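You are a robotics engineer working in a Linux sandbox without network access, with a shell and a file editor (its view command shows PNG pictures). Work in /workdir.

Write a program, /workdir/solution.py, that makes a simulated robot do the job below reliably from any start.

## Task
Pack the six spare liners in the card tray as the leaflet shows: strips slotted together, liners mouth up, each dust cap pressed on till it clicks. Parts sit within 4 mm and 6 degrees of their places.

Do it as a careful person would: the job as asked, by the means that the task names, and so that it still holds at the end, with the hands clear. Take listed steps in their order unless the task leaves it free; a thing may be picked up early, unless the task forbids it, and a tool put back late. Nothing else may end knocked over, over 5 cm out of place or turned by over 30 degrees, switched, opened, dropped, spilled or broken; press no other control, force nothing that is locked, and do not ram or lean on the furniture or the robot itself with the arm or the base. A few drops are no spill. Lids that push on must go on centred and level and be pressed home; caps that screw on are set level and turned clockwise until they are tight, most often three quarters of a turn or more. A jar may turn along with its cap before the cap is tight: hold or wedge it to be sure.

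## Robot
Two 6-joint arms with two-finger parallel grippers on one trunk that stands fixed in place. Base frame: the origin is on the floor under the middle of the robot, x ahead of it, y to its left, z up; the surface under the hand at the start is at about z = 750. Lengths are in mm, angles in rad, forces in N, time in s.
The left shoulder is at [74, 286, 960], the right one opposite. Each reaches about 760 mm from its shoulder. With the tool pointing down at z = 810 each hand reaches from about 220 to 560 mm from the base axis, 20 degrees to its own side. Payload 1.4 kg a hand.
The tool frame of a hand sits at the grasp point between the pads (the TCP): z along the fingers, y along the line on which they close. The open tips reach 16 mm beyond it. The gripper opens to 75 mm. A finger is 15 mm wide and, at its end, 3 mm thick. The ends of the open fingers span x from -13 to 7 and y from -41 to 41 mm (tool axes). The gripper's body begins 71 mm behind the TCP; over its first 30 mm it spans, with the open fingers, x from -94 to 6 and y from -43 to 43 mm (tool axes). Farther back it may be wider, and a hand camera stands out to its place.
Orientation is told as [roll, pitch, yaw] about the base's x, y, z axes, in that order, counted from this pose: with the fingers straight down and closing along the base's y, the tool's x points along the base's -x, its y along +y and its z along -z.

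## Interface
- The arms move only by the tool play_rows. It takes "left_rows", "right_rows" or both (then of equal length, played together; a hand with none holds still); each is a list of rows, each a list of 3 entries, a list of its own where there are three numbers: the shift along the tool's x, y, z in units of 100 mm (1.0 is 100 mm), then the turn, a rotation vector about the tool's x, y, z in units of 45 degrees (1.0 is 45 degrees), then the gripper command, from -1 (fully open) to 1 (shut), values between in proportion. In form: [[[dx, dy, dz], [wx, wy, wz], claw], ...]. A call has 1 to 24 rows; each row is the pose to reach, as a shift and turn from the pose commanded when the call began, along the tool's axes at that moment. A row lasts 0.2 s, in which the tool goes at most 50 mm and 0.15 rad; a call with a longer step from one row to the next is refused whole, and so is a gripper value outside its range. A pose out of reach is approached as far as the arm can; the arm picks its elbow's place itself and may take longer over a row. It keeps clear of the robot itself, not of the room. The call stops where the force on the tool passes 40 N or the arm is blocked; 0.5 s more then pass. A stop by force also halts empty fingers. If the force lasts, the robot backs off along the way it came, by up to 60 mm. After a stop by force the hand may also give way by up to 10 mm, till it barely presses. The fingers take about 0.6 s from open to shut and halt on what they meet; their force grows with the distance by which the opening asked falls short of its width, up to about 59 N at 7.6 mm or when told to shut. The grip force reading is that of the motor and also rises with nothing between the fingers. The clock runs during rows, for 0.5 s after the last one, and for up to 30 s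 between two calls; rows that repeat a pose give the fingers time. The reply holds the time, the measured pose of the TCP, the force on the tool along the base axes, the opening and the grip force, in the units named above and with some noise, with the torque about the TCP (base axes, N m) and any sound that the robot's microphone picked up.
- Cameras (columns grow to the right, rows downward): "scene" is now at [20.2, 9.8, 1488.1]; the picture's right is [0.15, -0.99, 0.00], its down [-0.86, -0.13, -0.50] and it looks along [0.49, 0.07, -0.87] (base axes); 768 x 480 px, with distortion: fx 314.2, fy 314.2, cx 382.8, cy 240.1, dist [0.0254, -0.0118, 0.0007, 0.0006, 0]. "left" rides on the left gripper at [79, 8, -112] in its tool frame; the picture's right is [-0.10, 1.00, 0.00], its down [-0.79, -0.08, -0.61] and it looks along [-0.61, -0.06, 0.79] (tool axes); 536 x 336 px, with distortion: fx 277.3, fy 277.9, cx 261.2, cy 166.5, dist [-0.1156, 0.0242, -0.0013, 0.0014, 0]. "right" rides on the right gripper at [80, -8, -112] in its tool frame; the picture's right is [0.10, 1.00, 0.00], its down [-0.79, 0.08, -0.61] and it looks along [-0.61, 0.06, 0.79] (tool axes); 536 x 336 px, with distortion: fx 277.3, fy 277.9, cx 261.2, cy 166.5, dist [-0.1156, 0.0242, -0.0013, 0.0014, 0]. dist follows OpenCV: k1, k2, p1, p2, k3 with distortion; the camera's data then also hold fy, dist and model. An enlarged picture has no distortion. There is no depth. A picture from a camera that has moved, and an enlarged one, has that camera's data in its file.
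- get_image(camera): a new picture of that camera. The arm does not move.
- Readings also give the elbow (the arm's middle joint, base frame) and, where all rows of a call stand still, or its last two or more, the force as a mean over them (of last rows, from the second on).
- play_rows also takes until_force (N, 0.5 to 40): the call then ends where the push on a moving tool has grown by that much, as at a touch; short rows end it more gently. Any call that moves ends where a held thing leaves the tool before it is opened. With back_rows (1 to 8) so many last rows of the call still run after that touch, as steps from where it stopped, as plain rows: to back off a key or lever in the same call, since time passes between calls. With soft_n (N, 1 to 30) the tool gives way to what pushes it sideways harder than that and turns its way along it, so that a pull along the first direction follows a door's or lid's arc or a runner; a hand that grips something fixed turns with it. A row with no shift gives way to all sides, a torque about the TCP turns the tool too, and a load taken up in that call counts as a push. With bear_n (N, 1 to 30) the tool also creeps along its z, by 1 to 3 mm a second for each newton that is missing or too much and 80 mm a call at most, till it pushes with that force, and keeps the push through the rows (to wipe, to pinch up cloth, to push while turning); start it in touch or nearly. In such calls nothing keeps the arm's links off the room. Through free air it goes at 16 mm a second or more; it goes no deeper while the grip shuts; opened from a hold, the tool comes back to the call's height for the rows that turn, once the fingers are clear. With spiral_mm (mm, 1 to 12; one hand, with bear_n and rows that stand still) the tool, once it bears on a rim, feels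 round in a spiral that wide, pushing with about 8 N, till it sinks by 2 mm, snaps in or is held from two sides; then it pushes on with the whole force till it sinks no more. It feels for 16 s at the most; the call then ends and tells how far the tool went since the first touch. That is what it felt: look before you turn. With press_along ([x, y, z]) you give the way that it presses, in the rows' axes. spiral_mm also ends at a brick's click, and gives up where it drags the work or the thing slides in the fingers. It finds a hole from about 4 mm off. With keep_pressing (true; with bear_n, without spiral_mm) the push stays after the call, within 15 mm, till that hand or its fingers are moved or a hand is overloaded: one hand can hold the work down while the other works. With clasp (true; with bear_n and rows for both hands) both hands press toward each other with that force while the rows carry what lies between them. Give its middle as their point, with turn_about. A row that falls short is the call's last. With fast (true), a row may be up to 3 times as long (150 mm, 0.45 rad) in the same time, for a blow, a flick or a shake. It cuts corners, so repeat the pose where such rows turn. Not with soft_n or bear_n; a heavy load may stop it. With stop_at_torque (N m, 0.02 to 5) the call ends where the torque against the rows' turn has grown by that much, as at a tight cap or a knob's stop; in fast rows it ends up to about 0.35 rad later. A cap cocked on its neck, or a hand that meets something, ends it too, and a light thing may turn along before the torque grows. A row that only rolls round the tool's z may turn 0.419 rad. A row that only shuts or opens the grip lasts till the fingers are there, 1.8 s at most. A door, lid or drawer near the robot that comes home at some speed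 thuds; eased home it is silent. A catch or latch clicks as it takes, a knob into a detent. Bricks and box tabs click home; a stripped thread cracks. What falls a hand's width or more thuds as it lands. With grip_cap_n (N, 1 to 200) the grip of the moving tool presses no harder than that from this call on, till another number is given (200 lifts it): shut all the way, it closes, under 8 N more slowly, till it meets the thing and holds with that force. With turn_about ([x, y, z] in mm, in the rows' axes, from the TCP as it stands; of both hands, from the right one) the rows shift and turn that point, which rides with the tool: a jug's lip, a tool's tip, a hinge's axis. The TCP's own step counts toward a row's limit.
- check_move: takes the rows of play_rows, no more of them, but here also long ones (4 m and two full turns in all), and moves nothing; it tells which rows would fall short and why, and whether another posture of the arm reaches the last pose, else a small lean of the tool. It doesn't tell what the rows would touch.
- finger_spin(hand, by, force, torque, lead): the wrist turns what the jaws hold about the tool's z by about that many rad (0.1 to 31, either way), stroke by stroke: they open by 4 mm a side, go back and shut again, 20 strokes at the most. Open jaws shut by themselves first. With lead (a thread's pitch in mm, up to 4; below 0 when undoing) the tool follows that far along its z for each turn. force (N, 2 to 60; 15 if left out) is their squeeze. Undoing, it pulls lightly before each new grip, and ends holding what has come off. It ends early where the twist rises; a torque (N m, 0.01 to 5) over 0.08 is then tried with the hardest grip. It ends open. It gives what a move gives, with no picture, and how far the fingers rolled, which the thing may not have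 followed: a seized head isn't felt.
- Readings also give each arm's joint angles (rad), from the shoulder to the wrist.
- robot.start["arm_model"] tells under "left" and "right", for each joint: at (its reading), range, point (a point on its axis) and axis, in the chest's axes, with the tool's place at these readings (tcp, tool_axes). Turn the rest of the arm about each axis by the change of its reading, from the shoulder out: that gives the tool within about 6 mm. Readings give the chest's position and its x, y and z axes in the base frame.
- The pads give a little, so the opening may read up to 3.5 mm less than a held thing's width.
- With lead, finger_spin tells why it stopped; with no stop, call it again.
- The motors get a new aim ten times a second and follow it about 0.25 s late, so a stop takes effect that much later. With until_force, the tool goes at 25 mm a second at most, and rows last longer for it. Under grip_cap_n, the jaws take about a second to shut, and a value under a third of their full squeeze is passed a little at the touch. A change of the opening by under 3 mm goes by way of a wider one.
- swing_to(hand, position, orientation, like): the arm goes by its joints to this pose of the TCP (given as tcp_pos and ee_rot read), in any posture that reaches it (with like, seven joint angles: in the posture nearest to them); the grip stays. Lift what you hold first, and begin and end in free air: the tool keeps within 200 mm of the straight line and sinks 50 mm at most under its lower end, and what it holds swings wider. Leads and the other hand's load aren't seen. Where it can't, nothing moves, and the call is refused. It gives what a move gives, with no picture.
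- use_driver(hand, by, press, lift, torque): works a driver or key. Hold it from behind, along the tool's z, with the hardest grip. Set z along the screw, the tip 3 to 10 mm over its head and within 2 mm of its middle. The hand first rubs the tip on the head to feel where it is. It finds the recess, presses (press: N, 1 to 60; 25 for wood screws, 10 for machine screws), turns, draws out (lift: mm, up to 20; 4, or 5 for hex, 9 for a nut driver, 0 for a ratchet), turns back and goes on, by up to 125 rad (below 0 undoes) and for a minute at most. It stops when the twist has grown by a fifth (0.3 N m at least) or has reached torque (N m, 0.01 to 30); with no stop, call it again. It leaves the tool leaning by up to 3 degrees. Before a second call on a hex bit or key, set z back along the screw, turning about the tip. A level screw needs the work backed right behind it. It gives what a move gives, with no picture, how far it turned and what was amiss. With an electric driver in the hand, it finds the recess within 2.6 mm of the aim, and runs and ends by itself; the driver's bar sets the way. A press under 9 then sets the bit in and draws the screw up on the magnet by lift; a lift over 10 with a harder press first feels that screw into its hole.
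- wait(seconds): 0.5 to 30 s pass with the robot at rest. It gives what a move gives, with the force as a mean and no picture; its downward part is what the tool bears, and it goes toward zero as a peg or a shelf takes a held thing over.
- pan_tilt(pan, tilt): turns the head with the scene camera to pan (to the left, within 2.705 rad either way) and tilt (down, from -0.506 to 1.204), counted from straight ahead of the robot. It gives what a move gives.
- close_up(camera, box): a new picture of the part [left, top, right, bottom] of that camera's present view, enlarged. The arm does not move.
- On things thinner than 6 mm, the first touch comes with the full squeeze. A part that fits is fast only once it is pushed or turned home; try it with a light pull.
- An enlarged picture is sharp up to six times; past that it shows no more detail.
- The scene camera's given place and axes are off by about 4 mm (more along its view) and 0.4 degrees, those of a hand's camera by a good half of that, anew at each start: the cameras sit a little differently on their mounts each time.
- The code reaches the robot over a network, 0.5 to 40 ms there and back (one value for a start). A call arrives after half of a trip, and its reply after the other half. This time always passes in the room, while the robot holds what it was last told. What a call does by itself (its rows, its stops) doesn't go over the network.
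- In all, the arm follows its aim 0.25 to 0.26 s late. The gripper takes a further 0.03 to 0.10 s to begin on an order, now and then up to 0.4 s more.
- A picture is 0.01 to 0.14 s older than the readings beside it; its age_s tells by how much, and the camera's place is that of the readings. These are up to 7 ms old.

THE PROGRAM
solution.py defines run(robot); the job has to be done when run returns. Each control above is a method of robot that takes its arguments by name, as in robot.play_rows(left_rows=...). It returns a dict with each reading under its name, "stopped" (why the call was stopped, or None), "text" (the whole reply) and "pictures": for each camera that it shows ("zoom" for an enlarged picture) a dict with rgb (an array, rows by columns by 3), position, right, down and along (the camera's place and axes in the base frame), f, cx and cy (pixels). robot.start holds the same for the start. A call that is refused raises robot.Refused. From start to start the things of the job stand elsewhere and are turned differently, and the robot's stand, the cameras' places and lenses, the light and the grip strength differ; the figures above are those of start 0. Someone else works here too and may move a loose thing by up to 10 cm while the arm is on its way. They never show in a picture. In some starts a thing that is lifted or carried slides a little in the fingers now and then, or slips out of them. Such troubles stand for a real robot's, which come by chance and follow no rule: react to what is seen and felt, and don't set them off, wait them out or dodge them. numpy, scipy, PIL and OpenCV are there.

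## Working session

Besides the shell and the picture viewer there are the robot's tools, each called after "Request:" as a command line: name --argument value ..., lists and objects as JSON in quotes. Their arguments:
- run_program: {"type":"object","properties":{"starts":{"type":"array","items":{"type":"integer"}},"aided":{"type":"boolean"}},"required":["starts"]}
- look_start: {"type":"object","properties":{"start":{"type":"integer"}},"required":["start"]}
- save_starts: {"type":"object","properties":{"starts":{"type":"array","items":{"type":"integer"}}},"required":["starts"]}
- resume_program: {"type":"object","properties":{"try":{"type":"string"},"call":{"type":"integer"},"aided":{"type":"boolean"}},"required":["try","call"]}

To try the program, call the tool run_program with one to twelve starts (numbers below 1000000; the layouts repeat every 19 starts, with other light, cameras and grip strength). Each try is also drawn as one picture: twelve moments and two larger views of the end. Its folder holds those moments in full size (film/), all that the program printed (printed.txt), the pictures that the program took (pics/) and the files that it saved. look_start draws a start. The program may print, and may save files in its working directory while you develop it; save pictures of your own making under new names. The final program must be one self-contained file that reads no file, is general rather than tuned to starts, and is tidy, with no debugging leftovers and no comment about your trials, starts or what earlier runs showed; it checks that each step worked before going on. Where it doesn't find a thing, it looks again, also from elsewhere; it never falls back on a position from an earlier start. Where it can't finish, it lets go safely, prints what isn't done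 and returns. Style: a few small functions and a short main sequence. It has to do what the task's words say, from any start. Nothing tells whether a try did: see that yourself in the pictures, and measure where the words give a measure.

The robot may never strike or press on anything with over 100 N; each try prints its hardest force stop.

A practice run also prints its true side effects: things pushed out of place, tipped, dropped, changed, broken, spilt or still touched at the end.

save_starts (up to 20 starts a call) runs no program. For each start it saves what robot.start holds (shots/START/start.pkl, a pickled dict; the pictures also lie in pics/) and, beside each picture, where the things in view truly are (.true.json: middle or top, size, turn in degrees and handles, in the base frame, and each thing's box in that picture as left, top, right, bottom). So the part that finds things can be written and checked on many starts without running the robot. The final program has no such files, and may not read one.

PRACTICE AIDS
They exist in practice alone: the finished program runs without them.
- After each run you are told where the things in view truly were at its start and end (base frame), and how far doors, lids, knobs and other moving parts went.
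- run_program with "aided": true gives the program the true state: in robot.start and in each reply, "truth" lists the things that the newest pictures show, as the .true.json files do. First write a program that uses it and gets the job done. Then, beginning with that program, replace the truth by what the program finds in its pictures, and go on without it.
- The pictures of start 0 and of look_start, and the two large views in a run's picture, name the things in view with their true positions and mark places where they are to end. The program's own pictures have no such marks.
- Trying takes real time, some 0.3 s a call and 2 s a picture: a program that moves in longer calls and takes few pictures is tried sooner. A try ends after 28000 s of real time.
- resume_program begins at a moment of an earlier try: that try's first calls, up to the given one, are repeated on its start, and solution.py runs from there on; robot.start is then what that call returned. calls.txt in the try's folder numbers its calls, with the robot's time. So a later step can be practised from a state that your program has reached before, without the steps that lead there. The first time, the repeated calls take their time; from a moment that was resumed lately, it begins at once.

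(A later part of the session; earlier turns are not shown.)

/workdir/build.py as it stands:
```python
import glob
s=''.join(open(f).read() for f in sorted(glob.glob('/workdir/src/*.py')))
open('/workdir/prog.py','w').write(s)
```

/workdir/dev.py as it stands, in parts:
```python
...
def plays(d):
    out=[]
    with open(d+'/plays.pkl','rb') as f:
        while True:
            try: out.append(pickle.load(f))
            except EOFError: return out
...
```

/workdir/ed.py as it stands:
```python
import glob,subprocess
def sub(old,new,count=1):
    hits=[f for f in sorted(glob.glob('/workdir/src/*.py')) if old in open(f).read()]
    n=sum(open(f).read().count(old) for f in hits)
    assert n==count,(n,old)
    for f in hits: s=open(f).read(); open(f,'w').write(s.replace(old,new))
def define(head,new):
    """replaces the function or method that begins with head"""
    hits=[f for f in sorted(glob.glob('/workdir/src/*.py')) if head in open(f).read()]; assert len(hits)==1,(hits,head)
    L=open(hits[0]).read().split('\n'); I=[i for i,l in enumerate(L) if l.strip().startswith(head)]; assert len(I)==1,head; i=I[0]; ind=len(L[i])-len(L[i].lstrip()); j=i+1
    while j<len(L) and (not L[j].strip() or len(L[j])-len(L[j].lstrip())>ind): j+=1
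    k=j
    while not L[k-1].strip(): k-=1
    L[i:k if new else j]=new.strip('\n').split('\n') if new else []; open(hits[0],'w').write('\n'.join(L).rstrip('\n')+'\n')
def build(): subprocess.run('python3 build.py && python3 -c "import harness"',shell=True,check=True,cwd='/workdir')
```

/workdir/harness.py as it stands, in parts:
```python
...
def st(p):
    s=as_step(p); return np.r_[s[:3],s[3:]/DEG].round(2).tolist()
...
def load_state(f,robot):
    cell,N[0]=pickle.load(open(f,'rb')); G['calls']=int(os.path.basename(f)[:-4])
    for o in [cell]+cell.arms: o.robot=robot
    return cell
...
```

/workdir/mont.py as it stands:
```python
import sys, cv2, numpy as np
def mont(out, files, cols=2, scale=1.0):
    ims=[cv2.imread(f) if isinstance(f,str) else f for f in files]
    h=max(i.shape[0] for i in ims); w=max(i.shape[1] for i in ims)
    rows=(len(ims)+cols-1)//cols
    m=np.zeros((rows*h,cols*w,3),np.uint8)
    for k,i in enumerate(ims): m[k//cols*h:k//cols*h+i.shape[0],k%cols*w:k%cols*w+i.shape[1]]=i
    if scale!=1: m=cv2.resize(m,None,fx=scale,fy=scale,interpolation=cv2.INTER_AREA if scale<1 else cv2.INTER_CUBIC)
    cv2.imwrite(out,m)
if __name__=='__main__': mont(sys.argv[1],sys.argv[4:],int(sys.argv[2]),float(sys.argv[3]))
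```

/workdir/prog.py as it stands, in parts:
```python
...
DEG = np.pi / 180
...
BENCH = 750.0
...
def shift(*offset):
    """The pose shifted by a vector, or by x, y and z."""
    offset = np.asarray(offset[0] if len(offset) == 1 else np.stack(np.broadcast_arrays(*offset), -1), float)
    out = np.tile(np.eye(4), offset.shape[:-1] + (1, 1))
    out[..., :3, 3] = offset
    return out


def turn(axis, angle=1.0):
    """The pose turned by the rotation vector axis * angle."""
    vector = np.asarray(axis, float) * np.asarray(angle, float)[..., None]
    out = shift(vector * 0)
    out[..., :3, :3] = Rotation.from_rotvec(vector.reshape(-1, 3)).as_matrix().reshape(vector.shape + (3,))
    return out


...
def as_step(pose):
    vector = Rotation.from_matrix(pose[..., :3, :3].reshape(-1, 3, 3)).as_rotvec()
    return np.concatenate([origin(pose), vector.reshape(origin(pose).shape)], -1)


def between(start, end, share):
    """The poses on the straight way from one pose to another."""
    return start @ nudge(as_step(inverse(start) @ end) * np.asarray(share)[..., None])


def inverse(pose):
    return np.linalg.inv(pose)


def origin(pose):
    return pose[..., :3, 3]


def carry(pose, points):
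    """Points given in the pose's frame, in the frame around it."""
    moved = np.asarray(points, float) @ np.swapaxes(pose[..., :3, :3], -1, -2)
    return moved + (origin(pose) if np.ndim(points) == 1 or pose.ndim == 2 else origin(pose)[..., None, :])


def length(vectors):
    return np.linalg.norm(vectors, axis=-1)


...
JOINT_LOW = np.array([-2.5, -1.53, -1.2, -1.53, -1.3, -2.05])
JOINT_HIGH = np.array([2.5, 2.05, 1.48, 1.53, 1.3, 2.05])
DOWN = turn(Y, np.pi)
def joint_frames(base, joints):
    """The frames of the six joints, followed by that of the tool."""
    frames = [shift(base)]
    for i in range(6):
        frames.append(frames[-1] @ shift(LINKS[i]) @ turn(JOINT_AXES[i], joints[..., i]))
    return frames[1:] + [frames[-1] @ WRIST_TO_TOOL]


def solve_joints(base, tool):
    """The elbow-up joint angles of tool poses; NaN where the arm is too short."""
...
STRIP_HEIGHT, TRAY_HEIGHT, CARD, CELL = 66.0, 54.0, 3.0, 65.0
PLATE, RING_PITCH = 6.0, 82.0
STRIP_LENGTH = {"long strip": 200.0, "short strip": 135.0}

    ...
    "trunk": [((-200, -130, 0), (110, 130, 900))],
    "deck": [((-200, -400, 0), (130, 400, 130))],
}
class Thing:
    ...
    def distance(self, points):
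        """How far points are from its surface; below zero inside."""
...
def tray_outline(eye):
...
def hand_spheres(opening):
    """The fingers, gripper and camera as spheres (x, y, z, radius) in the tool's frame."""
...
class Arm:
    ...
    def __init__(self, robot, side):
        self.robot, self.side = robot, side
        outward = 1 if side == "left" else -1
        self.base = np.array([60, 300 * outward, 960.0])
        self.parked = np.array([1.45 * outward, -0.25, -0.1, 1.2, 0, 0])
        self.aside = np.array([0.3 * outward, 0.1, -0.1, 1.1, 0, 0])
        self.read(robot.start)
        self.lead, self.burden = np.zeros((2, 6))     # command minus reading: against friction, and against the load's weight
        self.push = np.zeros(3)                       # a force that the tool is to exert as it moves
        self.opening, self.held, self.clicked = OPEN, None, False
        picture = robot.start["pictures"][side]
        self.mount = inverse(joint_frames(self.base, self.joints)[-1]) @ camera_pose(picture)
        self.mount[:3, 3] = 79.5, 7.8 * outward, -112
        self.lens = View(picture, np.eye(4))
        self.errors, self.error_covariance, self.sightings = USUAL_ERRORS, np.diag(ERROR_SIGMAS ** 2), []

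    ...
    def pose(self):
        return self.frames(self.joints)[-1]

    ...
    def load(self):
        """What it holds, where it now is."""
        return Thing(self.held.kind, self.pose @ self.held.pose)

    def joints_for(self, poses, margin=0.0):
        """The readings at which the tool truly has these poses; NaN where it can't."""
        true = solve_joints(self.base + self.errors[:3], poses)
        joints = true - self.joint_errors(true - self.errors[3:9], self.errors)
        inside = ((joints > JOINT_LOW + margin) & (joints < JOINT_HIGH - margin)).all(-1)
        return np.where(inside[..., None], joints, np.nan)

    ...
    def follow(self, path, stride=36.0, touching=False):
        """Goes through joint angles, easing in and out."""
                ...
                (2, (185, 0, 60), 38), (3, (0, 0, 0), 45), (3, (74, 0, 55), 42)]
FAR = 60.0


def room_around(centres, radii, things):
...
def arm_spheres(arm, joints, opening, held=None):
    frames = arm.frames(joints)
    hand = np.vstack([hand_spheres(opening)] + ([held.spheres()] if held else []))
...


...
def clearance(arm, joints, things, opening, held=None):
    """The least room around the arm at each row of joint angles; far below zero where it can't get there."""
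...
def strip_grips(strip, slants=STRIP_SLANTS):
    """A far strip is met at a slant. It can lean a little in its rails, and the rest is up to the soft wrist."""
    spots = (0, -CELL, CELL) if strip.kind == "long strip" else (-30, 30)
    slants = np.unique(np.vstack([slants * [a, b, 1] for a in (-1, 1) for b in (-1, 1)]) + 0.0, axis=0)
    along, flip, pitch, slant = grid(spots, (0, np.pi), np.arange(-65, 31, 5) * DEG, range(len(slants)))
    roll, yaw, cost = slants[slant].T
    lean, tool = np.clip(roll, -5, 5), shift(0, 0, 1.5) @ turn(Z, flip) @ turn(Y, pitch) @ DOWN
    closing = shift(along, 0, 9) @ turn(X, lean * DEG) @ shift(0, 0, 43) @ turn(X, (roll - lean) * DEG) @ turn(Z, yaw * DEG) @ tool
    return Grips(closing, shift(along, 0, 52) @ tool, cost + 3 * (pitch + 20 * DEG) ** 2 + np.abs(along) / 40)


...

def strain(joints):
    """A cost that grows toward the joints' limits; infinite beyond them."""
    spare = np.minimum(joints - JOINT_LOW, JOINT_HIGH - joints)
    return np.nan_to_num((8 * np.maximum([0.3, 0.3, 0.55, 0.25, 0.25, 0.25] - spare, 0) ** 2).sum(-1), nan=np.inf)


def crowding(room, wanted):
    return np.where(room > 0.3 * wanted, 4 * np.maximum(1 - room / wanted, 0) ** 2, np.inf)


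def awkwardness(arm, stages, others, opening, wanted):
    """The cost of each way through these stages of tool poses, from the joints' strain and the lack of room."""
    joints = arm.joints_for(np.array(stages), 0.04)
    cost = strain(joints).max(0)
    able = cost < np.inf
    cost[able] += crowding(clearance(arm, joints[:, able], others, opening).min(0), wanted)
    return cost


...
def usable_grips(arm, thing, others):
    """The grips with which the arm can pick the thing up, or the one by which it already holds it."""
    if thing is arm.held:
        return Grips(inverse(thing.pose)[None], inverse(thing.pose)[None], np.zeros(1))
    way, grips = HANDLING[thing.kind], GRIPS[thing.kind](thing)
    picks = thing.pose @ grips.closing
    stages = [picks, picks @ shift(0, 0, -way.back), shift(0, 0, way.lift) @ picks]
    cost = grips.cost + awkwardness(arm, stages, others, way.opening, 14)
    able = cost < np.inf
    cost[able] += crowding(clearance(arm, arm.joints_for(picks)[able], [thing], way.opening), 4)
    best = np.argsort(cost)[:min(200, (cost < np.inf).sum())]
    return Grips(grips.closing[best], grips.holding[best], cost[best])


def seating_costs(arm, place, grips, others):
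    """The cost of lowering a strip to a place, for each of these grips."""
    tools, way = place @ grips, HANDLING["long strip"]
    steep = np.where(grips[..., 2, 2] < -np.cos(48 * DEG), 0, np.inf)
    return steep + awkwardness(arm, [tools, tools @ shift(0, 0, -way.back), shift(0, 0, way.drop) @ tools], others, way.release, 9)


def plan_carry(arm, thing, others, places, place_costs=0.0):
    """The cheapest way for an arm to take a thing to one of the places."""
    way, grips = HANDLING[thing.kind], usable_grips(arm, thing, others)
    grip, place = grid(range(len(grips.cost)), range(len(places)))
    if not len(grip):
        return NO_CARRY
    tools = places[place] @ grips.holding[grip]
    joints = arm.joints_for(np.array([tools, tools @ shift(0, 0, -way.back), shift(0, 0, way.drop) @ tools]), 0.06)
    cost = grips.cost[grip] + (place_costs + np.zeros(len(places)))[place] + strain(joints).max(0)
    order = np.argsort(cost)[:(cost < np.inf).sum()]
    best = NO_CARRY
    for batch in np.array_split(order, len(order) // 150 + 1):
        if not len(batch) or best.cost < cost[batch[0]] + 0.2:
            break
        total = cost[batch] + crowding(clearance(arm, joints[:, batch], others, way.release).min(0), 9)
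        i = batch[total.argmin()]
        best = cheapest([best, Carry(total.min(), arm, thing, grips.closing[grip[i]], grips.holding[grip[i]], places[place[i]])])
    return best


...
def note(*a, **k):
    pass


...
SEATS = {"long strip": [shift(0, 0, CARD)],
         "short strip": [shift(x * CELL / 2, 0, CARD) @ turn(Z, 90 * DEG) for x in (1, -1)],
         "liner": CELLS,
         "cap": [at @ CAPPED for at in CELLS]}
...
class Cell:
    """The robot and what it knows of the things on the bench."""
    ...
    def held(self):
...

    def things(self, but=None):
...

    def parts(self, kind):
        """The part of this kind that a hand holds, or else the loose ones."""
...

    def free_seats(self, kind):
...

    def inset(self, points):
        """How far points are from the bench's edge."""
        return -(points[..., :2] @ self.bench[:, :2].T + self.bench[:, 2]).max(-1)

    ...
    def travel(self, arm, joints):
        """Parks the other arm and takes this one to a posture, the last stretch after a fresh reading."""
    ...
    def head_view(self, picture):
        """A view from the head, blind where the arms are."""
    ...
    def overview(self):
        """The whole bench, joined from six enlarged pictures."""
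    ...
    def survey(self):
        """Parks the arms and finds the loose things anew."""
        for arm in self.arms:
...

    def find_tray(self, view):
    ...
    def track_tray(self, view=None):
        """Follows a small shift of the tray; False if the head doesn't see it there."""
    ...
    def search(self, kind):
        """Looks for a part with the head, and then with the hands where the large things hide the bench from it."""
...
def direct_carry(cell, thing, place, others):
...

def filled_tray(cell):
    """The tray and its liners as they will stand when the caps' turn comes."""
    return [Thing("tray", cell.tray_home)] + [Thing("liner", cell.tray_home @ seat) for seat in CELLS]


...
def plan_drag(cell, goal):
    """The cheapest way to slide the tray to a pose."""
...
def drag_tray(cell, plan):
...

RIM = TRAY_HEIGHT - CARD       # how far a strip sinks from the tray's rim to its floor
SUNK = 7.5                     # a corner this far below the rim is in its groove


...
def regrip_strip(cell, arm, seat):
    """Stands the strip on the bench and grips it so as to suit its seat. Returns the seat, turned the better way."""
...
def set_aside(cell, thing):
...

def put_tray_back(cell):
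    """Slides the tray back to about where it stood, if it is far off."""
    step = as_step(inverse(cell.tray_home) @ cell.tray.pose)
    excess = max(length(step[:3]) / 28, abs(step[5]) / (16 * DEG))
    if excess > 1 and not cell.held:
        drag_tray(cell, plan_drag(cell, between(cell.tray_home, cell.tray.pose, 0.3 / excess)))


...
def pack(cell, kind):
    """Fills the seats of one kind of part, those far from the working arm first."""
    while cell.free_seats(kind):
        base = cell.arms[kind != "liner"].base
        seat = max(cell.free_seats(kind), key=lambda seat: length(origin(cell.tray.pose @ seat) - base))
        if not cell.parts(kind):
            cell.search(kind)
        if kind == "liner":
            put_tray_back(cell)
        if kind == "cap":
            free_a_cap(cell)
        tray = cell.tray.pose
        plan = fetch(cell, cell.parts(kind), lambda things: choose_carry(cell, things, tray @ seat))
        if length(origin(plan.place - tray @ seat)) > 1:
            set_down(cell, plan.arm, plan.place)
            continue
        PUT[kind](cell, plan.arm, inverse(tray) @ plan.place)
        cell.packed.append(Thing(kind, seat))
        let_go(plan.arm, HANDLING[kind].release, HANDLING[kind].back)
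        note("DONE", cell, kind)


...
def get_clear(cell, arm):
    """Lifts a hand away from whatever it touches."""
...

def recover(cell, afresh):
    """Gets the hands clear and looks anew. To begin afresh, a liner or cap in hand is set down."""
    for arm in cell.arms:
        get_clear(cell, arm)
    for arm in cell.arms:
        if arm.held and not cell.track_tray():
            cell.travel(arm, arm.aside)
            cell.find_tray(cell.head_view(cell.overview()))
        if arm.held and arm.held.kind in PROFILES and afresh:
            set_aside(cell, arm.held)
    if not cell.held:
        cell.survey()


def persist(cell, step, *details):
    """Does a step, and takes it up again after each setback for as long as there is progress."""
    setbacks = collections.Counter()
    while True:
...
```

```bash
cd /workdir && python3 mont.py v/m.png 2 0.9 runs/053_start69/k/01[78]*.jpg; sed -n '16,60p' runs/053_start80/log.txt | ./lg 150 | head -34; ls runs/053_start80/k/*.jpg | sed -n '16,24p'
```

```text
PLAN #61 t150 left tray 5.01 [509 53 750] -> [469 53 750] pitch [0.9 0.9]
  [016_tray] [-0.2 -1 0.2 -0.1 -0.3 -0.2] 0.99 248 err[-2.3 -1.9 0.2] tilt 0/0
gripped 7.40 [1.1 0.4 5.3]
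  [017_tray] [-0.3 1.7 1.4 -0.5 0 0] 0.99 274 err[-1.6 -1 1.4] tilt 1/0
PLAN #78 t189 right long strip 28.05 [658 -121 756] -> [470 53 753] pitch [66.8 65]
  [018_see] [1.7 2.3 -0.3 0 -0.2 0.1] 0.76 145 err[0.1 -2.7 -0.5] tilt 0/0
gripped 8.10 [-0.4 -0.1 -0.1]
lifted 7.40 [0.1 -0.4 -33.3] [8.6 -1 -4.2]
lifted 6.70 [-0.3 0.1 -29.5] [9.7 -0.7 -6.1]
lifted 6.30 [-0.6 1.2 -26.3] [6 -1.5 -7.7]
   ! 94 stopped in row 9 (right hand): the arm was blocked; the commanded pose is now the measured one
SETBACK #94 t227 the right arm stopped in row 9 (right hand): the arm was blocked; the commanded pose is now the measured one @ fetch pick_up line_to 
  [019_headtray] [0.1 0.3 -0.3 0.1 0.2 0.1] 0.92 362 err[-1.5 -1.1 -0.3] tilt 0/0
PLAN #101 t239 right long strip 3.50 [21 0 81] tilt115 -> [470 53 753] pitch [179.2 64.9]
  [020_tray] [-1.2 2.1 1.2 0.2 0.1 -0.2] 0.99 151 err[-2.5 1 1.2] tilt 0/0
  [021_far_strip] [-4.6 -0.6 -1.4 -0.5 -0.3 -0.5] 0.99 180 err[-0.9 -1 -0.4] tilt 1/1
SETBACK #105 t244 there is no room to rest the long strip @ put_strip regrip_strip regrip rest_on_bench
  [022_headtray] [1.5 -1.9 -0.2 0.2 0 0.3] 0.97 267 err[-1.2 -0.9 -0.3] tilt 0/0
PLAN #107 t247 right long strip 3.50 [20 0 86] tilt115 -> [471 53 753] pitch [179.2 65.2]
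  [023_tray] [1 1.8 1.4 0.2 0 -0.5] 0.91 43 err[0 0.7 1.4] tilt 0/0
  [024_far_strip] [-0.8 -0.3 -0.2 -0.6 0.1 -0.4] 0.98 181 err[-1.3 0 -0.4] tilt 1/1
SETBACK #110 t249 there is no room to rest the long strip @ put_strip regrip_strip regrip rest_on_bench
  [025_headtray] [-0.5 -1.8 -0.1 0.2 -0.2 0.5] 0.96 269 err[-0.8 -1 -0.1] tilt 0/0
PLAN #112 t252 right long strip 3.50 [20 0 86] tilt115 -> [471 53 753] pitch [179.2 65.1]
  [026_tray] [0.3 0.6 0.8 0.1 0 -0.3] 0.94 50 err[-0.4 -0.4 0.8] tilt 0/0
  [027_far_strip] [0.1 -0.3 0.5 -0.6 0 -0.3] 0.97 178 err[-1 -0.7 0.6] tilt 1/1
SETBACK #115 t254 there is no room to rest the long strip @ put_strip regrip_strip regrip rest_on_bench
  [028_headtray] [-0.3 -0.5 -0.2 0.2 -0.2 0.3] 0.97 268 err[-0.9 -0.9 -0.2] tilt 0/0
PLAN #117 t257 right long strip 3.50 [19 0 86] tilt115 -> [471 53 753] pitch [179.2 65.2]
  [029_tray] [-0.8 1 0.9 0.2 0 -0.6] 0.99 170 err[-1.4 0.1 0.9] tilt 0/0
  [030_far_strip] [0.7 -0.5 -0.6 -0.1 0.3 -0.5] 0.98 179 err[-0.3 -0.6 -0.9] tilt 1/1
SETBACK #120 t259 there is no room to rest the long strip @ put_strip regrip_strip regrip rest_on_bench
  [031_headtray] [0.1 -1.1 -0.3 0.2 0.1 0.6] 0.91 250 err[-1.4 -0.9 -0.3] tilt 0/0
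PLAN #122 t262 right long strip 3.50 [20 0 86] tilt115 -> [471 53 753] pitch [179.2 64.9]
runs/053_start80/k/016_tray.jpg
runs/053_start80/k/017_tray.jpg
runs/053_start80/k/018_see.jpg
runs/053_start80/k/019_headtray.jpg
runs/053_start80/k/020_tray.jpg
runs/053_start80/k/021_far_strip.jpg
runs/053_start80/k/022_headtray.jpg
runs/053_start80/k/023_tray.jpg
runs/053_start80/k/024_far_strip.jpg
```

View /workdir/v/m.png

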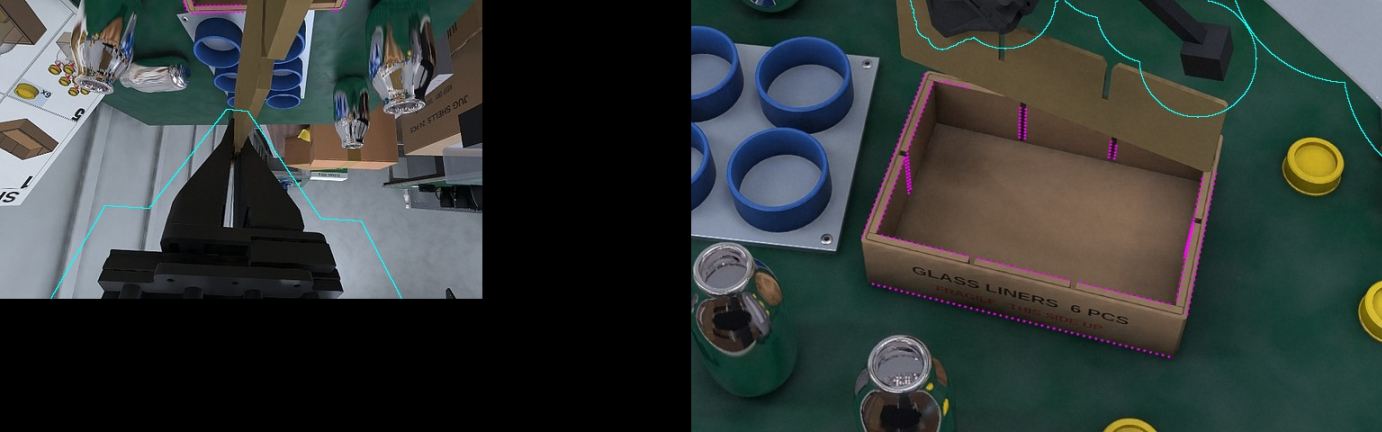

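```bash
cd /workdir && for r in 039_start4 040_start4 040_start8 053_start65 053_start59 053_start71; do echo == $r; grep -A7 -m1 'long strip' runs/$r/log.txt | grep -E 'PLAN|gripped|lifted|SETB' | ./lg 110; grep REGRIP runs/$r/log.txt | head -2; done; echo; awk '/STATE/{n++} n>=11' runs/053_start73/log.txt | grep -v -E '^(hook|stage|press)' | ./lg 250 | head -36
```

```text
== 039_start4
== 040_start4
PLAN #80 t192 right long strip 32.21 [668 -116 756] -> [480 58 753] pitch [53.8 50]
gripped 4.40 [4.8 5.6 -6.9]
lifted 1.90 [1.2 1.1 -8.2] [1.5 -0.3 -1.6]
lifted 1.90 [1.1 1.2 -1.6] [-4.1 1 -1.3]
REGRIP [490.0 -150.0 750.0] 0.50 [43.3 35.0]
== 040_start8
PLAN #62 t155 right long strip 3.94 [613 -228 756] tilt1 -> [412 7 753] pitch [35.1 34.7]
gripped 2.10 [1 0.7 1.4]
lifted 1.80 [2 0.5 0.7] [-5.5 0.6 -0.2]
== 053_start65
PLAN #62 t155 right long strip 2.86 [608 -221 756] -> [409 13 753] pitch [30.4 30.1]
gripped 2.00 [3.5 0.8 5.3]
SETBACK #72 t178 a pose is out of the right arm's reach @ fetch pick_up line_to reach
PLAN #76 t185 right long strip 0.00 [26 0 46] tilt150 -> [409 13 753] pitch [179.2 30]
== 053_start59
PLAN #78 t193 right long strip 6.25 [617 -174 756] -> [495 26 753] pitch [45.4 45]
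gripped 2.30 [-0.4 0.8 1.2]
lifted 1.90 [-0.1 -1.1 -22.2] [3 -0.7 -2.9]
lifted 1.90 [0.5 1 -3] [1.1 -0.5 -1.4]
== 053_start71
PLAN #59 t144 right long strip 2.16 [613 -129 756] -> [457 65 753] pitch [45 44.9]
gripped 1.80 [1.4 0.5 1.3]
lifted 1.80 [-0.9 0.3 -1.8] [-2.8 0.8 -1.5]

STATE 394 813.4
PLAN #394 t813 right cap 0.00 [482 -458 750] -> [426 -53 870] pitch [10 10]
  [067_see] [-0.8 -4.6 0 0 0 0] 0.88 60 err[0.5 0.5 -0.5] tilt 0/0
gripped 0.00 [-1.5 0.3 0.7]
SETBACK #402 t830 the fingers did not close on the cap @ fetch pick_up shut_on
  [068_headtray] [-0.2 0.1 0.1 0 0 0.1] 0.87 187 err[4.2 3.5 0.1] tilt 0/0
  [069_stock] missing [0, 0, 0, 0]
PLAN #414 t846 right cap 0.00 [533 -459 750] -> [425 -53 870] pitch [10 10]
  [070_see] [0 -4.3 -0.3 0 0 0] 0.88 59 err[1.7 0.6 -0.8] tilt 0/0
gripped 37.80 [-2.4 -1.8 0.1]
lifted 37.80 [-3 1.6 -8] [0.3 0.7 -1.3]
  [071_lip] [1.4 1.9 2.7 0 -0.2 0] 0.79 57 err[5.1 2.9 2.2] tilt 0/0
  [072_held] [0.8 0.3 0.4 -0.1 0.2 0] 0.90 114 err[5.4 2.5 1.2] tilt 1/1
   ! 435 heard: snap
DONE cap err[0.3 -14 -50] tilt 0/1
STATE 438 902.9
PLAN #438 t903 right cap 0.05 [271 -173 750] -> [427 -118 870] pitch [5.1 5.1]
  [073_see] [0.8 0.3 3.9 0.2 0 0] 0.82 56 err[4.6 4.8 3.4] tilt 0/0
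   ! 443 right hand out of reach, approached as far as the arm can: row 4 (row 4: the arm would meet the robot's body; short by 4 mm and 0 rad)
SETBACK #443 t914 the right arm fell short of its aim @ fetch pick_up approach line_to follow drive play send
  [074_headtray] [0.2 0 0.1 0 -0.1 0] 0.91 196 err[4.4 3.5 0.1] tilt 0/0
  [075_stock] missing [0, 0, 0, 0]
PLAN #454 t931 right cap 0.05 [271 -173 750] -> [427 -118 870] pitch [5.1 5.1]
  [076_see] [0.5 0.1 3.7 0.2 0 0] 0.82 56 err[4.3 4.6 3.2] tilt 0/0
   ! 460 right hand out of reach, approached as far as the arm can: row 4 (row 4: the arm would meet the robot's body; short by 5 mm and 0 rad)
SETBACK #460 t952 the right arm fell short of its aim @ fetch pick_up approach line_to follow drive play send
  [077_headtray] [-0.1 0 0.1 0 -0.1 0] 0.88 191 err[4.3 3.5 0.1] tilt 0/0
  [078_stock] missing [0, 0, 0, 0]
PLAN #470 t967 right cap 0.05 [271 -173 750] -> [427 -118 870] pitch [5.1 5.1]
  [079_see] [1 1 4 0.3 -0.1 0] 0.84 56 err[4.7 5.4 3.5] tilt 0/0
   ! 476 right hand out of reach, approached as far as the arm can: row 4 (row 4: the arm would meet the robot's body; short by 4 mm and 0 rad)
SETBACK #476 t986 the right arm fell short of its aim @ fetch pick_up approach line_to follow drive play send
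  [080_headtray] [0 0 0.1 0 -0.1 0] 0.89 193 err[4.3 3.5 0.1] tilt 0/0
  [081_stock] missing [0, 0, 0, 0]
PLAN #486 t1003 right cap 0.05 [271 -173 750] -> [427 -118 870] pitch [5.1 5.1]
  [082_see] [0.8 1 3.8 0.3 -0.1 0] 0.84 56 err[4.6 5.4 3.3] tilt 0/0grep: runs/039_start4/log.txt: No such file or directory
grep: runs/039_start4/log.txt: No such file or directory
```

```bash
cd /workdir && sed -n 60,133p src/a_geometry.py
```

```text
    return np.linalg.inv(pose)


def origin(pose):
    return pose[..., :3, 3]


def carry(pose, points):
    """Points given in the pose's frame, in the frame around it."""
    moved = np.asarray(points, float) @ np.swapaxes(pose[..., :3, :3], -1, -2)
    return moved + (origin(pose) if np.ndim(points) == 1 or pose.ndim == 2 else origin(pose)[..., None, :])


def length(vectors):
    return np.linalg.norm(vectors, axis=-1)


def unit(vectors):
    return vectors / (length(vectors)[..., None] + 1e-12)


def heading(vector):
    return np.arctan2(vector[..., 1], vector[..., 0])


def tilt(pose):
    return np.arccos(np.clip(pose[..., 2, 2], -1, 1))


def levelled(pose, height):
    """The pose standing level at a height, with the same place and heading."""
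    return shift(pose[0, 3], pose[1, 3], height) @ turn(Z, heading(pose[:3, 0]))


def grid(*ranges):
    """One flat array for each range, together holding all their combinations."""
    return [a.ravel() for a in np.meshgrid(*ranges, indexing="ij")]


# ---------------------------------------------------------------- kinematics

# Joints are counted from the pose with the upper arm upright and the hand straight ahead, alike for both arms.
JOINT_AXES = np.array([Z, Y, Y, Y, Z, X])
LINKS = np.array([[0, 0, 0], [20, 0, 0], [0, 0, 264], [245, 0, 60], [74, 0, 0], [0, 0, 0.0]])
WRIST_TO_TOOL = shift(166.3, 0, -44) @ turn(Y, 90 * DEG)
JOINT_LOW = np.array([-2.5, -1.53, -1.2, -1.53, -1.3, -2.05])
JOINT_HIGH = np.array([2.5, 2.05, 1.48, 1.53, 1.3, 2.05])
DOWN = turn(Y, np.pi)


def joint_frames(base, joints):
    """The frames of the six joints, followed by that of the tool."""
    frames = [shift(base)]
    for i in range(6):
        frames.append(frames[-1] @ shift(LINKS[i]) @ turn(JOINT_AXES[i], joints[..., i]))
    return frames[1:] + [frames[-1] @ WRIST_TO_TOOL]


def solve_joints(base, tool):
    """The elbow-up joint angles of tool poses; NaN where the arm is too short."""
    hand = tool @ inverse(WRIST_TO_TOOL)
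    pan = heading(origin(hand) - base)
    hand = turn(Z, -pan) @ shift(-base) @ hand
    pitch = np.arctan2(-hand[..., 2, 0], hand[..., 0, 0])
    swing = np.arcsin(np.clip(hand[..., 1, 0], -1, 1))
    roll = np.arctan2(-hand[..., 1, 2], hand[..., 1, 1])
    out = hand[..., 0, 3] - LINKS[1, 0] - LINKS[4, 0] * np.cos(pitch)
    up = hand[..., 2, 3] + LINKS[4, 0] * np.sin(pitch)
    upper, fore = length(LINKS[2:4])
    with np.errstate(invalid="ignore"):
        bend = np.arccos((out ** 2 + up ** 2 - upper ** 2 - fore ** 2) / (2 * upper * fore))
    shoulder = np.arctan2(out, up) - np.arctan2(fore * np.sin(bend), upper + fore * np.cos(bend))
    elbow = bend - np.arctan2(LINKS[3, 0], LINKS[3, 2])
    return np.stack([pan, shoulder, elbow, pitch - shoulder - elbow, swing, roll], -1)
```

```bash
cd /workdir && grep -h "out of reach" runs/*/log.txt | cut -c1-170 | sed 's/^ *! [0-9]* //' | sed 's/row [0-9]*/row N/g' | sort | uniq -c | sort -rn | head -8; grep -l "meet" runs/*/log.txt; cat > t.py <<'E'
from harness import *
cell=load_state('runs/053_start73/s/438.pkl',None)
cell.arms[1].held=None
caps=[c for c in cell.loose]; print([origin(c.pose) for c in caps])
seat=max(cell.free_seats('cap'), key=lambda seat: length(origin(cell.tray.pose @ seat) - cell.arms[1].base))
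for c in caps:
    p=direct_carry(cell,c,cell.tray.pose@seat,cell.things(but=c)); arm=p.arm
    print(p.cost,arm.side,arm.errors[:3],arm.errors[3:9]/DEG)
    for back in (50,20,0):
        q=arm.joints_for(c.pose@p.closing@shift(0,0,-back))
        C,R=arm_spheres(arm,q[None],66); hand,links,radii=C[:,:-7],C[:,-7:],R[:-7]
        g=[Thing("deck", shift(0, 0, BENCH)).distance(hand) - 38, length(hand - arm.base + 20 * Z) - 95, length(hand - links[:, :1]) - 75]
        print(back,q/DEG,[((x-radii).min().round(),hand[0,(x-radii).argmin()].round()) for x in g],origin(joint_frames(arm.base,q)[-1]))
E
python3 t.py; python3 - <<'E'
import pickle,numpy as np
f=open('/workdir/runs/053_start73/plays.pkl','rb')
while True:
    try: r=pickle.load(f)
    except EOFError: break
    if 439<=r['n']<=444: print(r['n'],r['t'],r['side'],r['p'],r['F'],r['w'])
E
```

```text
      3 right hand out of reach, approached as far as the arm can: row N (row N: the arm would meet the robot's body; short by 4.0 mm and 0.0 rad)
      2 right hand out of reach, approached as far as the arm can: row N (row N: the arm would meet the robot's body; short by 5.0 mm and 0.0 rad)
      1 right hand out of reach, approached as far as the arm can: row N (row N: the arm would meet the robot's body; short by 3.0 mm and 0.0 rad)
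      1 right hand out of reach, approached as far as the arm can: row N (row N: the arm would meet the robot's body; short by 11.0 mm and 0.0 rad) | right joints allow 
runs/028_start13/log.txt
runs/053_start73/log.txt
[array([ 349.2, -493. ,  750. ]), array([ 270.8, -172.5,  750. ]), array([295.1, -65. , 750. ])]
0.18985051250729548 right [10.   2.4  3.2] [-0.7 -0.4 -0.6  1.   1.   2.2]
50 [-25.8  17.8  34.5  24.4 -23.2  59. ] [(np.float64(132.0), array([ 305., -448.,  867.])), (np.float64(177.0), array([ 349., -339.,  891.])), (np.float64(171.0), array([ 349., -437.,  983.]))] [ 345.  -472.   813.8]
20 [-27.8  22.9  35.3  17.7 -22.8  56.8] [(np.float64(136.0), array([ 305., -461.,  840.])), (np.float64(184.0), array([ 349., -351.,  864.])), (np.float64(176.0), array([ 349., -450.,  956.]))] [ 344.6 -484.7  786.3]
0 [-29.2  26.5  35.4  13.5 -22.5  55.5] [(np.float64(139.0), array([ 305., -469.,  822.])), (np.float64(191.0), array([ 349., -360.,  846.])), (np.float64(179.0), array([ 349., -458.,  938.]))] [ 344.3 -493.1  768. ]
0.04510750717522305 right [10.   2.4  3.2] [-0.7 -0.4 -0.6  1.   1.   2.2]
50 [ 38.4   4.6  49.2  35.5   4.  -99.5] [(np.float64(12.0), array([ 191., -156.,  882.])), (np.float64(97.0), array([ 191., -156.,  882.])), (np.float64(137.0), array([ 254., -156.,  989.]))] [ 271.1 -173.2  817.9]
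20 [ 39.1  10.3  52.2  27.    4.  -98.9] [(np.float64(10.0), array([ 189., -154.,  853.])), (np.float64(105.0), array([ 203., -145.,  880.])), (np.float64(142.0), array([ 252., -154.,  959.]))] [ 268.6 -171.8  787.6]
0 [ 39.5  14.6  53.7  21.2   4.  -98.4] [(np.float64(9.0), array([ 188., -152.,  833.])), (np.float64(112.0), array([ 202., -143.,  860.])), (np.float64(145.0), array([ 251., -153.,  939.]))] [ 266.8 -170.9  767.4]
439 909.5 right [278.5, -166.7, 858.0] [-1.9, -1.1, 1.0] 74.9
440 911.2 right [270.1, -174.5, 818.5] [-0.7, 0.4, 0.9] 74.9
442 912.5 right [272.2, -171.6, 808.2] [0.8, 0.0, 1.2] 65.9
443 913.8 right [270.6, -172.2, 800.9] [0.6, 0.0, 1.2] 65.9
444 915.1 left [89.4, 586.3, 1153.0] [-0.6, 0.8, 0.4] 74.5Traceback (most recent call last):
  File "/workdir/t.py", line 8, in <module>
    print(p.cost,arm.side,arm.errors[:3],arm.errors[3:9]/DEG)
                 ^^^^^^^^
AttributeError: 'NoneType' object has no attribute 'side'
```

```bash
cd /workdir && cat > solution.py <<'E'
import sys; sys.path.insert(0,'/workdir')
from harness import *
import re
def run(robot):
    cell=Cell(robot); out=[]; rng=np.random.default_rng(1)
    for arm in cell.arms:
        arm.follow([np.r_[arm.joints[0], arm.parked[1:]], arm.parked])
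    for arm in cell.arms:
        s=np.sign(arm.base[1])
        arm.follow([np.array([0,0.1,0,1.2,0,0])])
        here=joint_frames(arm.base,arm.joints+arm.lead)[-1]
        n=0
        while n<170:
            y=s*rng.uniform(-60,560); z=rng.choice([768,790,820,850,900]); spin=rng.uniform(-180,180)*DEG; pitch=-rng.choice([0,5,10,20,30,45])*DEG
            poses=shift(np.r_[370,np.linspace(345,190,23)],y,z)@turn(Z,spin)@turn(Y,pitch)@DOWN
            q=solve_joints(arm.base,poses); ok=((q>JOINT_LOW+.03)&(q<JOINT_HIGH-.03)).all(1)
            k=np.argmin(np.r_[ok,False])
            if k<13: continue
            n+=1; poses=poses[:k]
            steps=as_step(inverse(here)@poses)
            rows=[[(st[:3]/100).tolist(),(st[3:]/(45*DEG)).tolist(),-0.76] for st in steps]
            try: t=robot.check_move(**{arm.side+'_rows':rows})['text']
            except robot.Refused as e: t='REF '+str(e)
            out.append((arm.side,poses,t))
        arm.follow([arm.parked])
    pickle.dump(out,open('probe.pkl','wb'))
E
```

```text
(no output)
```

Request:
run_program --starts '[73]' --aided true

```text
start 73: the program ran to its end; ended at 30 s after 348 calls; force stops 0; side effects: none; picture: runs/054_start73/film.png
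truly, at the start (base frame, mm): brown card tray middle [439.0, -92.0, 777.0], turned 2.0 degrees; long card strip middle [560.0, -320.0, 789.0], turned -90.0 degrees; short card strip middle [470.0, -320.0, 789.0], turned -90.0 degrees; short card strip middle [515.0, -320.0, 789.0], turned -90.0 degrees; spare glass liner middle [603.0, 73.0, 812.0], turned -85.0 degrees; spare glass liner middle [454.0, 408.0, 812.0], turned 170.0 degrees; spare glass liner middle [304.0, 185.0, 812.0], turned -159.0 degrees; spare glass liner middle [621.0, 354.0, 812.0], turned -67.0 degrees; spare glass liner middle [317.0, 338.0, 812.0], turned -46.0 degrees; spare glass liner middle [455.0, 36.0, 812.0], turned -161.0 degrees; yellow dust cap middle [481.0, -463.0, 758.0], turned -143.0 degrees; yellow dust cap middle [331.0, -210.0, 758.0], turned -91.0 degrees; yellow dust cap middle [267.0, -177.0, 758.0], turned 53.0 degrees; yellow dust cap middle [305.0, 64.0, 758.0], turned -24.0 degrees; yellow dust cap middle [291.0, -69.0, 758.0], turned 17.0 degrees; yellow dust cap middle [347.0, -498.0, 758.0], turned -146.0 degrees
truly, at the end (base frame, mm): brown card tray middle [439.0, -92.0, 777.0], turned 2.0 degrees; long card strip middle [560.0, -320.0, 789.0], turned -90.0 degrees; short card strip middle [470.0, -320.0, 789.0], turned -90.0 degrees; short card strip middle [515.0, -320.0, 789.0], turned -90.0 degrees; spare glass liner middle [603.0, 73.0, 812.0], turned -85.0 degrees; spare glass liner middle [454.0, 408.0, 812.0], turned 170.0 degrees; spare glass liner middle [304.0, 185.0, 812.0], turned -159.0 degrees; spare glass liner middle [621.0, 354.0, 812.0], turned -67.0 degrees; spare glass liner middle [317.0, 338.0, 812.0], turned -46.0 degrees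; spare glass liner middle [455.0, 36.0, 812.0], turned -161.0 degrees; yellow dust cap middle [481.0, -463.0, 758.0], turned -143.0 degrees; yellow dust cap middle [331.0, -210.0, 758.0], turned -91.0 degrees; yellow dust cap middle [267.0, -177.0, 758.0], turned 53.0 degrees; yellow dust cap middle [305.0, 64.0, 758.0], turned -24.0 degrees; yellow dust cap middle [291.0, -69.0, 758.0], turned 17.0 degrees; yellow dust cap middle [347.0, -498.0, 758.0], turned -146.0 degrees
```

```bash
cd /workdir && python3 - <<'E'
import pickle,collections,re
P=pickle.load(open('/workdir/runs/054_start73/probe.pkl','rb'))
print(len(P))
for t in [p[2] for p in P if 'meet' in p[2]][:3]: print(t[:500]); print()
print(collections.Counter(re.sub(r'[-\d.]+','N',p[2])[:60] for p in P).most_common(6))
E
```

```text
340
left hand would fall short: row 19, 20, 21, 22, 23, 24 (row 19: the arm would meet the robot's body; short by 6.0 mm and 0.0 rad; no clear posture reaches the last pose from here)

left hand would fall short: row 22, 23, 24 (row 22: the arm would meet the robot's body; short by 8.0 mm and 0.0 rad; no clear posture reaches the last pose from here)

left hand would fall short: row 22 (row 22: the arm would meet the robot's body; short by 6.0 mm and 0.0 rad; no clear posture reaches the last pose from here)

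[('every row is in reach', 134), ('left hand would fall short: row N, N, N, N, N, N, N, N, N, N', 20), ('right hand would fall short: row N, N, N, N, N (row N: the a', 17), ('left hand would fall short: row N, N, N (row N: the arm woul', 16), ('right hand would fall short: row N (row N: the arm would mee', 16), ('right hand would fall short: row N, N, N (row N: the arm wou', 16)]
```

```bash
cd /workdir && cat > t.py <<'E'
from harness import *
import re,types
P=pickle.load(open('/workdir/runs/054_start73/probe.pkl','rb'))
cell=Cell(types.SimpleNamespace(start=pickle.load(open('shots/16/start.pkl','rb'))))
for a in cell.arms: a.errors=0*a.errors
R=[];OK=[]
for side,poses,t in P:
    arm=cell.arms[side=='right']
    m=re.search(r"\(row (\d+): the arm would meet ([^;]*); short by ([\d.]+) mm",t)
    if m and int(m[1])>2: pose=shift(float(m[3]),0,0)@poses[int(m[1])-1]
    elif 'every' in t: pose=poses[-1]
    else: print(t[-130:]); continue
    q=solve_joints(arm.base,pose); C,r=arm_spheres(arm,q[None],66); hand,links,radii=C[:,:-7],C[:,-7:],r[:-7]
    g=[Thing("deck", shift(0, 0, BENCH)).distance(hand) - 38, length(hand - arm.base + 20 * Z) - 95, length(hand - links[:, :1]) - 75]
    i=(g[0]-radii).argmin()
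    row=np.r_[[(x-radii).min() for x in g],(Thing('trunk',shift(0,0,BENCH)).distance(C)-r).min(),hand[0,i],hand_spheres(66)[i]]
    (R if m else OK).append(row)
R=np.array(R);OK=np.array(OK); pickle.dump((R,OK),open('v/own.pkl','wb'))
m=R[:,:3].min(1); print(np.percentile(m,[0,5,25,50,75,95,100])); print(np.percentile(OK[:,:3].min(1),[0,5,25]))
print(R[np.argsort(-m)][:25].round())
print(R[np.argsort(m)][:8].round())
E
python3 t.py | head -60
```

```text
[-64.2 -46.2 -26.   -9.1   2.8   8.8  18.3]
[-57.8 -46.5 -13.3]
[[  18.   97.  145.  155.  177.  448.  844.   -5.   44.  -56.   11.]
 [  17.   92.  148.  190.  183. -440.  811.   -5.   44.  -56.   11.]
 [  16.   99.  145.  172.  182.  440.  846.   -5.   44.  -56.   11.]
 [  14.   91.  148.  174.  182.  435.  824.   -5.   44.  -56.   11.]
 [  13.   92.  147.  169.  180. -438.  822.   -5.   44.  -56.   11.]
 [  12.   86.  141.  153.  187.  422.  831.  -79.   44.  -56.   11.]
 [  12.   83.  141.  160.  190. -407.  846.   -5.  -44.  -56.   11.]
 [  11.   76.  140.  149.  186.  422.  833.  -54.   44.  -56.   11.]
 [  11.   79.  142.  151.  190. -404.  822.   -5.  -44.  -56.   11.]
 [  10.   73.  138.  160.  188. -413.  828.  -30.   44.  -56.   11.]
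 [   9.   87.  143.  164.  184. -420.  822.   -5.   44.  -56.   11.]
 [   9.   56.  141.  136.  186. -416.  819.   -5.  -44.  -56.   11.]
 [   8.   77.  136.  140.  188.  402.  846.  -79.   44.  -56.   11.]
 [   8.   68.  137.  148.  184. -419.  824.  -79.  -44.  -56.   11.]
 [   8.   66.  134.  134.  187.  381.  846.   -5.  -44.  -56.   11.]
 [   8.   84.  139.  155.  171.  440.  876.   -5.   44.  -56.   11.]
 [   8.  174.  166.   27.  187.   54.  853.  -79.  -44.  -56.   11.]
 [   8.   91.  144.   67.  187.  142.  824.  -79.  -44.  -56.   11.]
 [   8.   82.  138.  149.  185. -414.  844.   -5.   44.  -56.   11.]
 [   7.  228.  188.   -1.  187.  -18.  837.  -79.  -44.  -56.   11.]
 [   7.  103.  144.   62.  187.  155.  853.  -79.  -44.  -56.   11.]
 [   7.   71.  135.  137.  187. -392.  846.  -79.  -44.  -56.   11.]
 [   7.  198.  164.  -17.  186.  -86.  846.  -79.  -44.  -56.   11.]
 [   7.  138.  157.   49.  186.   87.  837.  -79.  -44.  -56.   11.]
 [   7.  124.  152.   47.  186.   84.  859.  -79.  -44.  -56.   11.]]
[[ -64.   57.  153.  -15.   98. -139.  878.   84.    0. -124.   24.]
 [ -64.  214.  179.  -41.   93.   56.  878.   84.    0. -124.   24.]
 [ -64.  -10.  134.   29.  127. -239.  878.   84.    0. -124.   24.]
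 [ -64.    0.  135.   46.  111. -211.  878.   84.    0. -124.   24.]
 [ -58.  113.  163.  -12.  122.   83.  884.   84.    0. -124.   24.]
 [ -58.  -16.  139.  144.  110. -371.  884.   84.    0. -124.   24.]
 [ -57.  -22.  134.   85.  116. -357.  885.   84.    0. -124.   24.]
 [ -57.   76.  163.  -13.  121.  124.  885.   84.    0. -124.   24.]]
```

```bash
cd /workdir && cat > t.py <<'E'
from harness import *
import re,types
cell=Cell(types.SimpleNamespace(start=pickle.load(open('shots/16/start.pkl','rb'))))
arm=cell.arms[1]
for kind,spots in (('long strip',(-65,0,65)),('short strip',(-30,30))):
  for a in spots:
    o=[]
    for p in range(-45,31,15):
        grip=shift(a,0,53.5)@turn(Y,p*DEG)@DOWN
        cam=SEATS[kind][0]@shift(0,0,110)@grip@arm.mount
        P=carry(inverse(cam),tray_outline(origin(cam))[:,:3]); n=((P[:,2]>0)&(abs(P[:,0]/P[:,2])<.9)&(abs(P[:,1]/P[:,2])<.57)).sum()
        c=carry(inverse(shift(0,0,95)@grip@arm.mount),RIM*Z)
        o.append(f'{p}:{n}/{np.arctan2(-c[1],c[2])/DEG:.0f}')
    print(kind,a,*o)
E
python3 t.py; grep -h -A4 'PLAN.* strip' runs/04[01]*/log.txt runs/053*/log.txt | grep -E '_tray\]' | awk '{print $10}' | sort -n | tr '\n' ' '
```

```text
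long strip -65 -45:247/24 -30:322/17 -15:366/10 0:429/3 15:442/-4 30:466/-11
long strip 0 -45:137/34 -30:209/29 -15:255/23 0:328/17 15:357/11 30:466/5
long strip 65 -45:9/52 -30:103/46 -15:142/40 0:215/34 15:246/27 30:329/20
short strip -30 -45:195/29 -30:267/23 -15:312/16 0:398/10 15:418/4 30:466/-3
short strip 30 -45:50/41 -30:167/36 -15:210/30 0:277/24 15:307/18 30:466/12
err[-0.1 err[-0.4 err[-0.4 err[-0.6 err[-0.6 err[-0.8 err[-0.8 err[-0.9 err[-0.9 err[-1.4 err[-1.4 err[-1.8 err[-2.0 err[-2.1 err[-2.5 err[-4.4 err[-4.6 err[-4.9 err[-7.9 err[-8.4 err[-8.4 err[-8.7 err[-8.8 err[-8.9 err[0.0 err[0.2 err[0.6 err[0.9 err[1.2 err[1.6 err[1.8 err[2.8 err[2.8 err[2.9 err[3.1 err[3.8 err[4.8 err[5.1 err[5.7 err[5.9 err[6.0 err[6.8 err[6.8 err[7.3 err[7.5 err[9.2 err[9.2 err[9.9 
```

```bash
cd /workdir && sed -n 41,80p plan_test.py | cut -c1-260; cat > t.py <<'E'
from ed import *
sub('"deck": [((-200, -400, 0), (130, 400, 130))]','"deck": [((-200, -430, 0), (130, 430, 130))]')
sub("np.arange(-65, 31, 5) * DEG, range(len(slants))","np.arange(-60, 31, 5) * DEG, range(len(slants))")
define("def strain(", '''
def strain(arm, joints):
    """A cost that grows toward the joints' limits, infinite beyond them, and near postures that have led to setbacks."""
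    spare = np.minimum(joints - JOINT_LOW, JOINT_HIGH - joints)
    shunned = sum(0.8 * np.exp(-(length(joints - posture) / 0.45) ** 2) for posture in arm.shunned)
    return np.nan_to_num((8 * np.maximum([0.3, 0.3, 0.55, 0.25, 0.25, 0.25] - spare, 0) ** 2).sum(-1) + shunned, nan=np.inf)
''')
define("def crowding(", '''
def crowding(arm, stages, others, opening, wanted):
    """A cost that grows as the arm lacks room at any of these stages of joint angles."""
    room = clearance(arm, stages, [*others, DECK_MARGIN], opening).min(0)
    return np.where(room > 0.3 * wanted, 4 * np.maximum(1 - room / wanted, 0) ** 2, np.inf)
''')
sub("FAR = 60.0\n",'FAR = 60.0\nDECK_MARGIN = Thing("deck", shift(47, 0, BENCH + 10))      # where the robot refuses to take its hands\n')
sub("strain(joints)","strain(arm, joints)",3)
sub("crowding(clearance(arm, joints[:, able], others, opening).min(0), wanted)","crowding(arm, joints[:, able], others, opening, wanted)")
sub("crowding(clearance(arm, arm.joints_for(picks)[able], [thing], way.opening), 4)","crowding(arm, arm.joints_for(picks)[None, able], [thing], way.opening, 4)")
sub("crowding(clearance(arm, joints[:, batch], others, way.release).min(0), 9)","crowding(arm, joints[:, batch], others, way.release, 9)")
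sub("        self.opening, self.held, self.clicked = OPEN, None, False\n","        self.opening, self.held, self.clicked, self.shunned = OPEN, None, False, []\n")
define("def seating_costs(", '''
def seating_costs(arm, place, grips, others):
    """The cost of lowering a strip to a place with each of these grips. They must be steep and let the camera see the tray."""
    tools, way = place @ grips, HANDLING["long strip"]
    rim = carry(inverse(shift(0, 0, way.drop) @ grips @ arm.mount), RIM * Z)
    unfit = np.where((grips[..., 2, 2] < -np.cos(48 * DEG)) & (-rim[..., 1] < 0.87 * rim[..., 2]), 0, np.inf)
    return unfit + awkwardness(arm, [tools, tools @ shift(0, 0, -way.back), shift(0, 0, way.drop) @ tools], others, way.release, 9)
''')
sub("RIM = TRAY_HEIGHT - CARD       # how far a strip sinks from the tray's rim to its floor\nSUNK = 7.5                     #","SUNK = 7.5       #")
sub("PLATE, RING_PITCH = 6.0, 82.0\n","RIM = TRAY_HEIGHT - CARD       # how far a strip sinks from the tray's rim to its floor\nPLATE, RING_PITCH = 6.0, 82.0\n")
define("def filled_tray(", '''
def tray_goal(cell):
    """Where the tray is to be filled: where it is, or, if that is far from where it stood, back near there."""
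    step = as_step(inverse(cell.tray_home) @ cell.tray.pose)
    excess = max(length(step[:3]) / 28, abs(step[5]) / (16 * DEG))
    return between(cell.tray_home, cell.tray.pose, 0.3 / excess) if excess > 1 else cell.tray.pose


def filled_tray(cell):
    """The tray and its liners as they will stand when the caps' turn comes."""
    return [Thing("tray", tray_goal(cell))] + [Thing("liner", tray_goal(cell) @ seat) for seat in CELLS]
''')
define("def put_tray_back(", '''
def put_tray_back(cell):
    if tray_goal(cell) is not cell.tray.pose and not cell.held:
        drag_tray(cell, plan_drag(cell, tray_goal(cell)))
''')
sub('''        base = cell.arms[kind != "liner"].base
        seat = max(cell.free_seats(kind), key=lambda seat: length(origin(cell.tray.pose @ seat) - base))
''','''        seat = cell.next_seat(kind)
''')
sub('''    """Fills the seats of one kind of part, those far from the working arm first."""''','''    """Fills the seats of one kind of part."""''')
sub('''    def inset(self, points):''','''    def next_seat(self, kind):
        """The free seat that is farthest from the arm on the side of these parts."""
        return max(self.free_seats(kind), key=lambda seat: length(origin(self.tray.pose @ seat) - self.arms[kind != "liner"].base))

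    def inset(self, points):''')
define("def recover(", '''
def recover(cell, afresh):
    """Gets the hands clear and looks anew. To begin afresh, a part in hand is set down or gripped anew."""
    for arm in cell.arms:
        arm.shunned.append(arm.joints)
        get_clear(cell, arm)
    for arm in cell.arms:
        if arm.held and not cell.track_tray():
            cell.travel(arm, arm.aside)
            cell.find_tray(cell.head_view(cell.overview()))
        if arm.held and afresh and arm.held.kind in PROFILES:
            set_aside(cell, arm.held)
        elif arm.held and afresh:
            regrip_strip(cell, arm, cell.next_seat(arm.held.kind))
    if not cell.held:
        cell.survey()
''')
sub('''        note("DONE", cell, kind)
''','''        for arm in cell.arms:
            arm.shunned.clear()
        note("DONE", cell, kind)
''')
build()
E
python3 t.py
```

```text
Cell.travel=f_travel; Arm.line_to=Arm.settle=f_line; Arm.grip=lambda *a:0; prog.shut_on=lambda *a:np.eye(4)
for k in PROFILES: PUT[k]=f_put
prog.inspect_strip=lambda *a:True
prog.find_grooves=lambda *a:0
prog.sink_strip=f_put
def job(cell):
    t0=time.process_time(); O.clear()
    try:
        clear_tray(cell); draw_tray_near(cell)
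        for k in list(SEATS)[:int(os.environ.get('N',4))]:
            if k=='liner': O.append('|'); uncover_caps(cell)
            O.append('|'); pack(cell,k)
    except Trouble as e: O.append(f'TROUBLE {e} @'+' '.join(f.name for f in traceback.extract_tb(e.__traceback__)[1:]))
    return ' '.join(O)+f' {time.process_time()-t0:.0f}s'
def one(s): return f'{s}: '+job(make(s))
if __name__=='__main__':
    with Pool(2) as p:
        for r in p.imap(one,[int(a) for a in sys.argv[1:]] or range(19)): print(r,flush=True)
```

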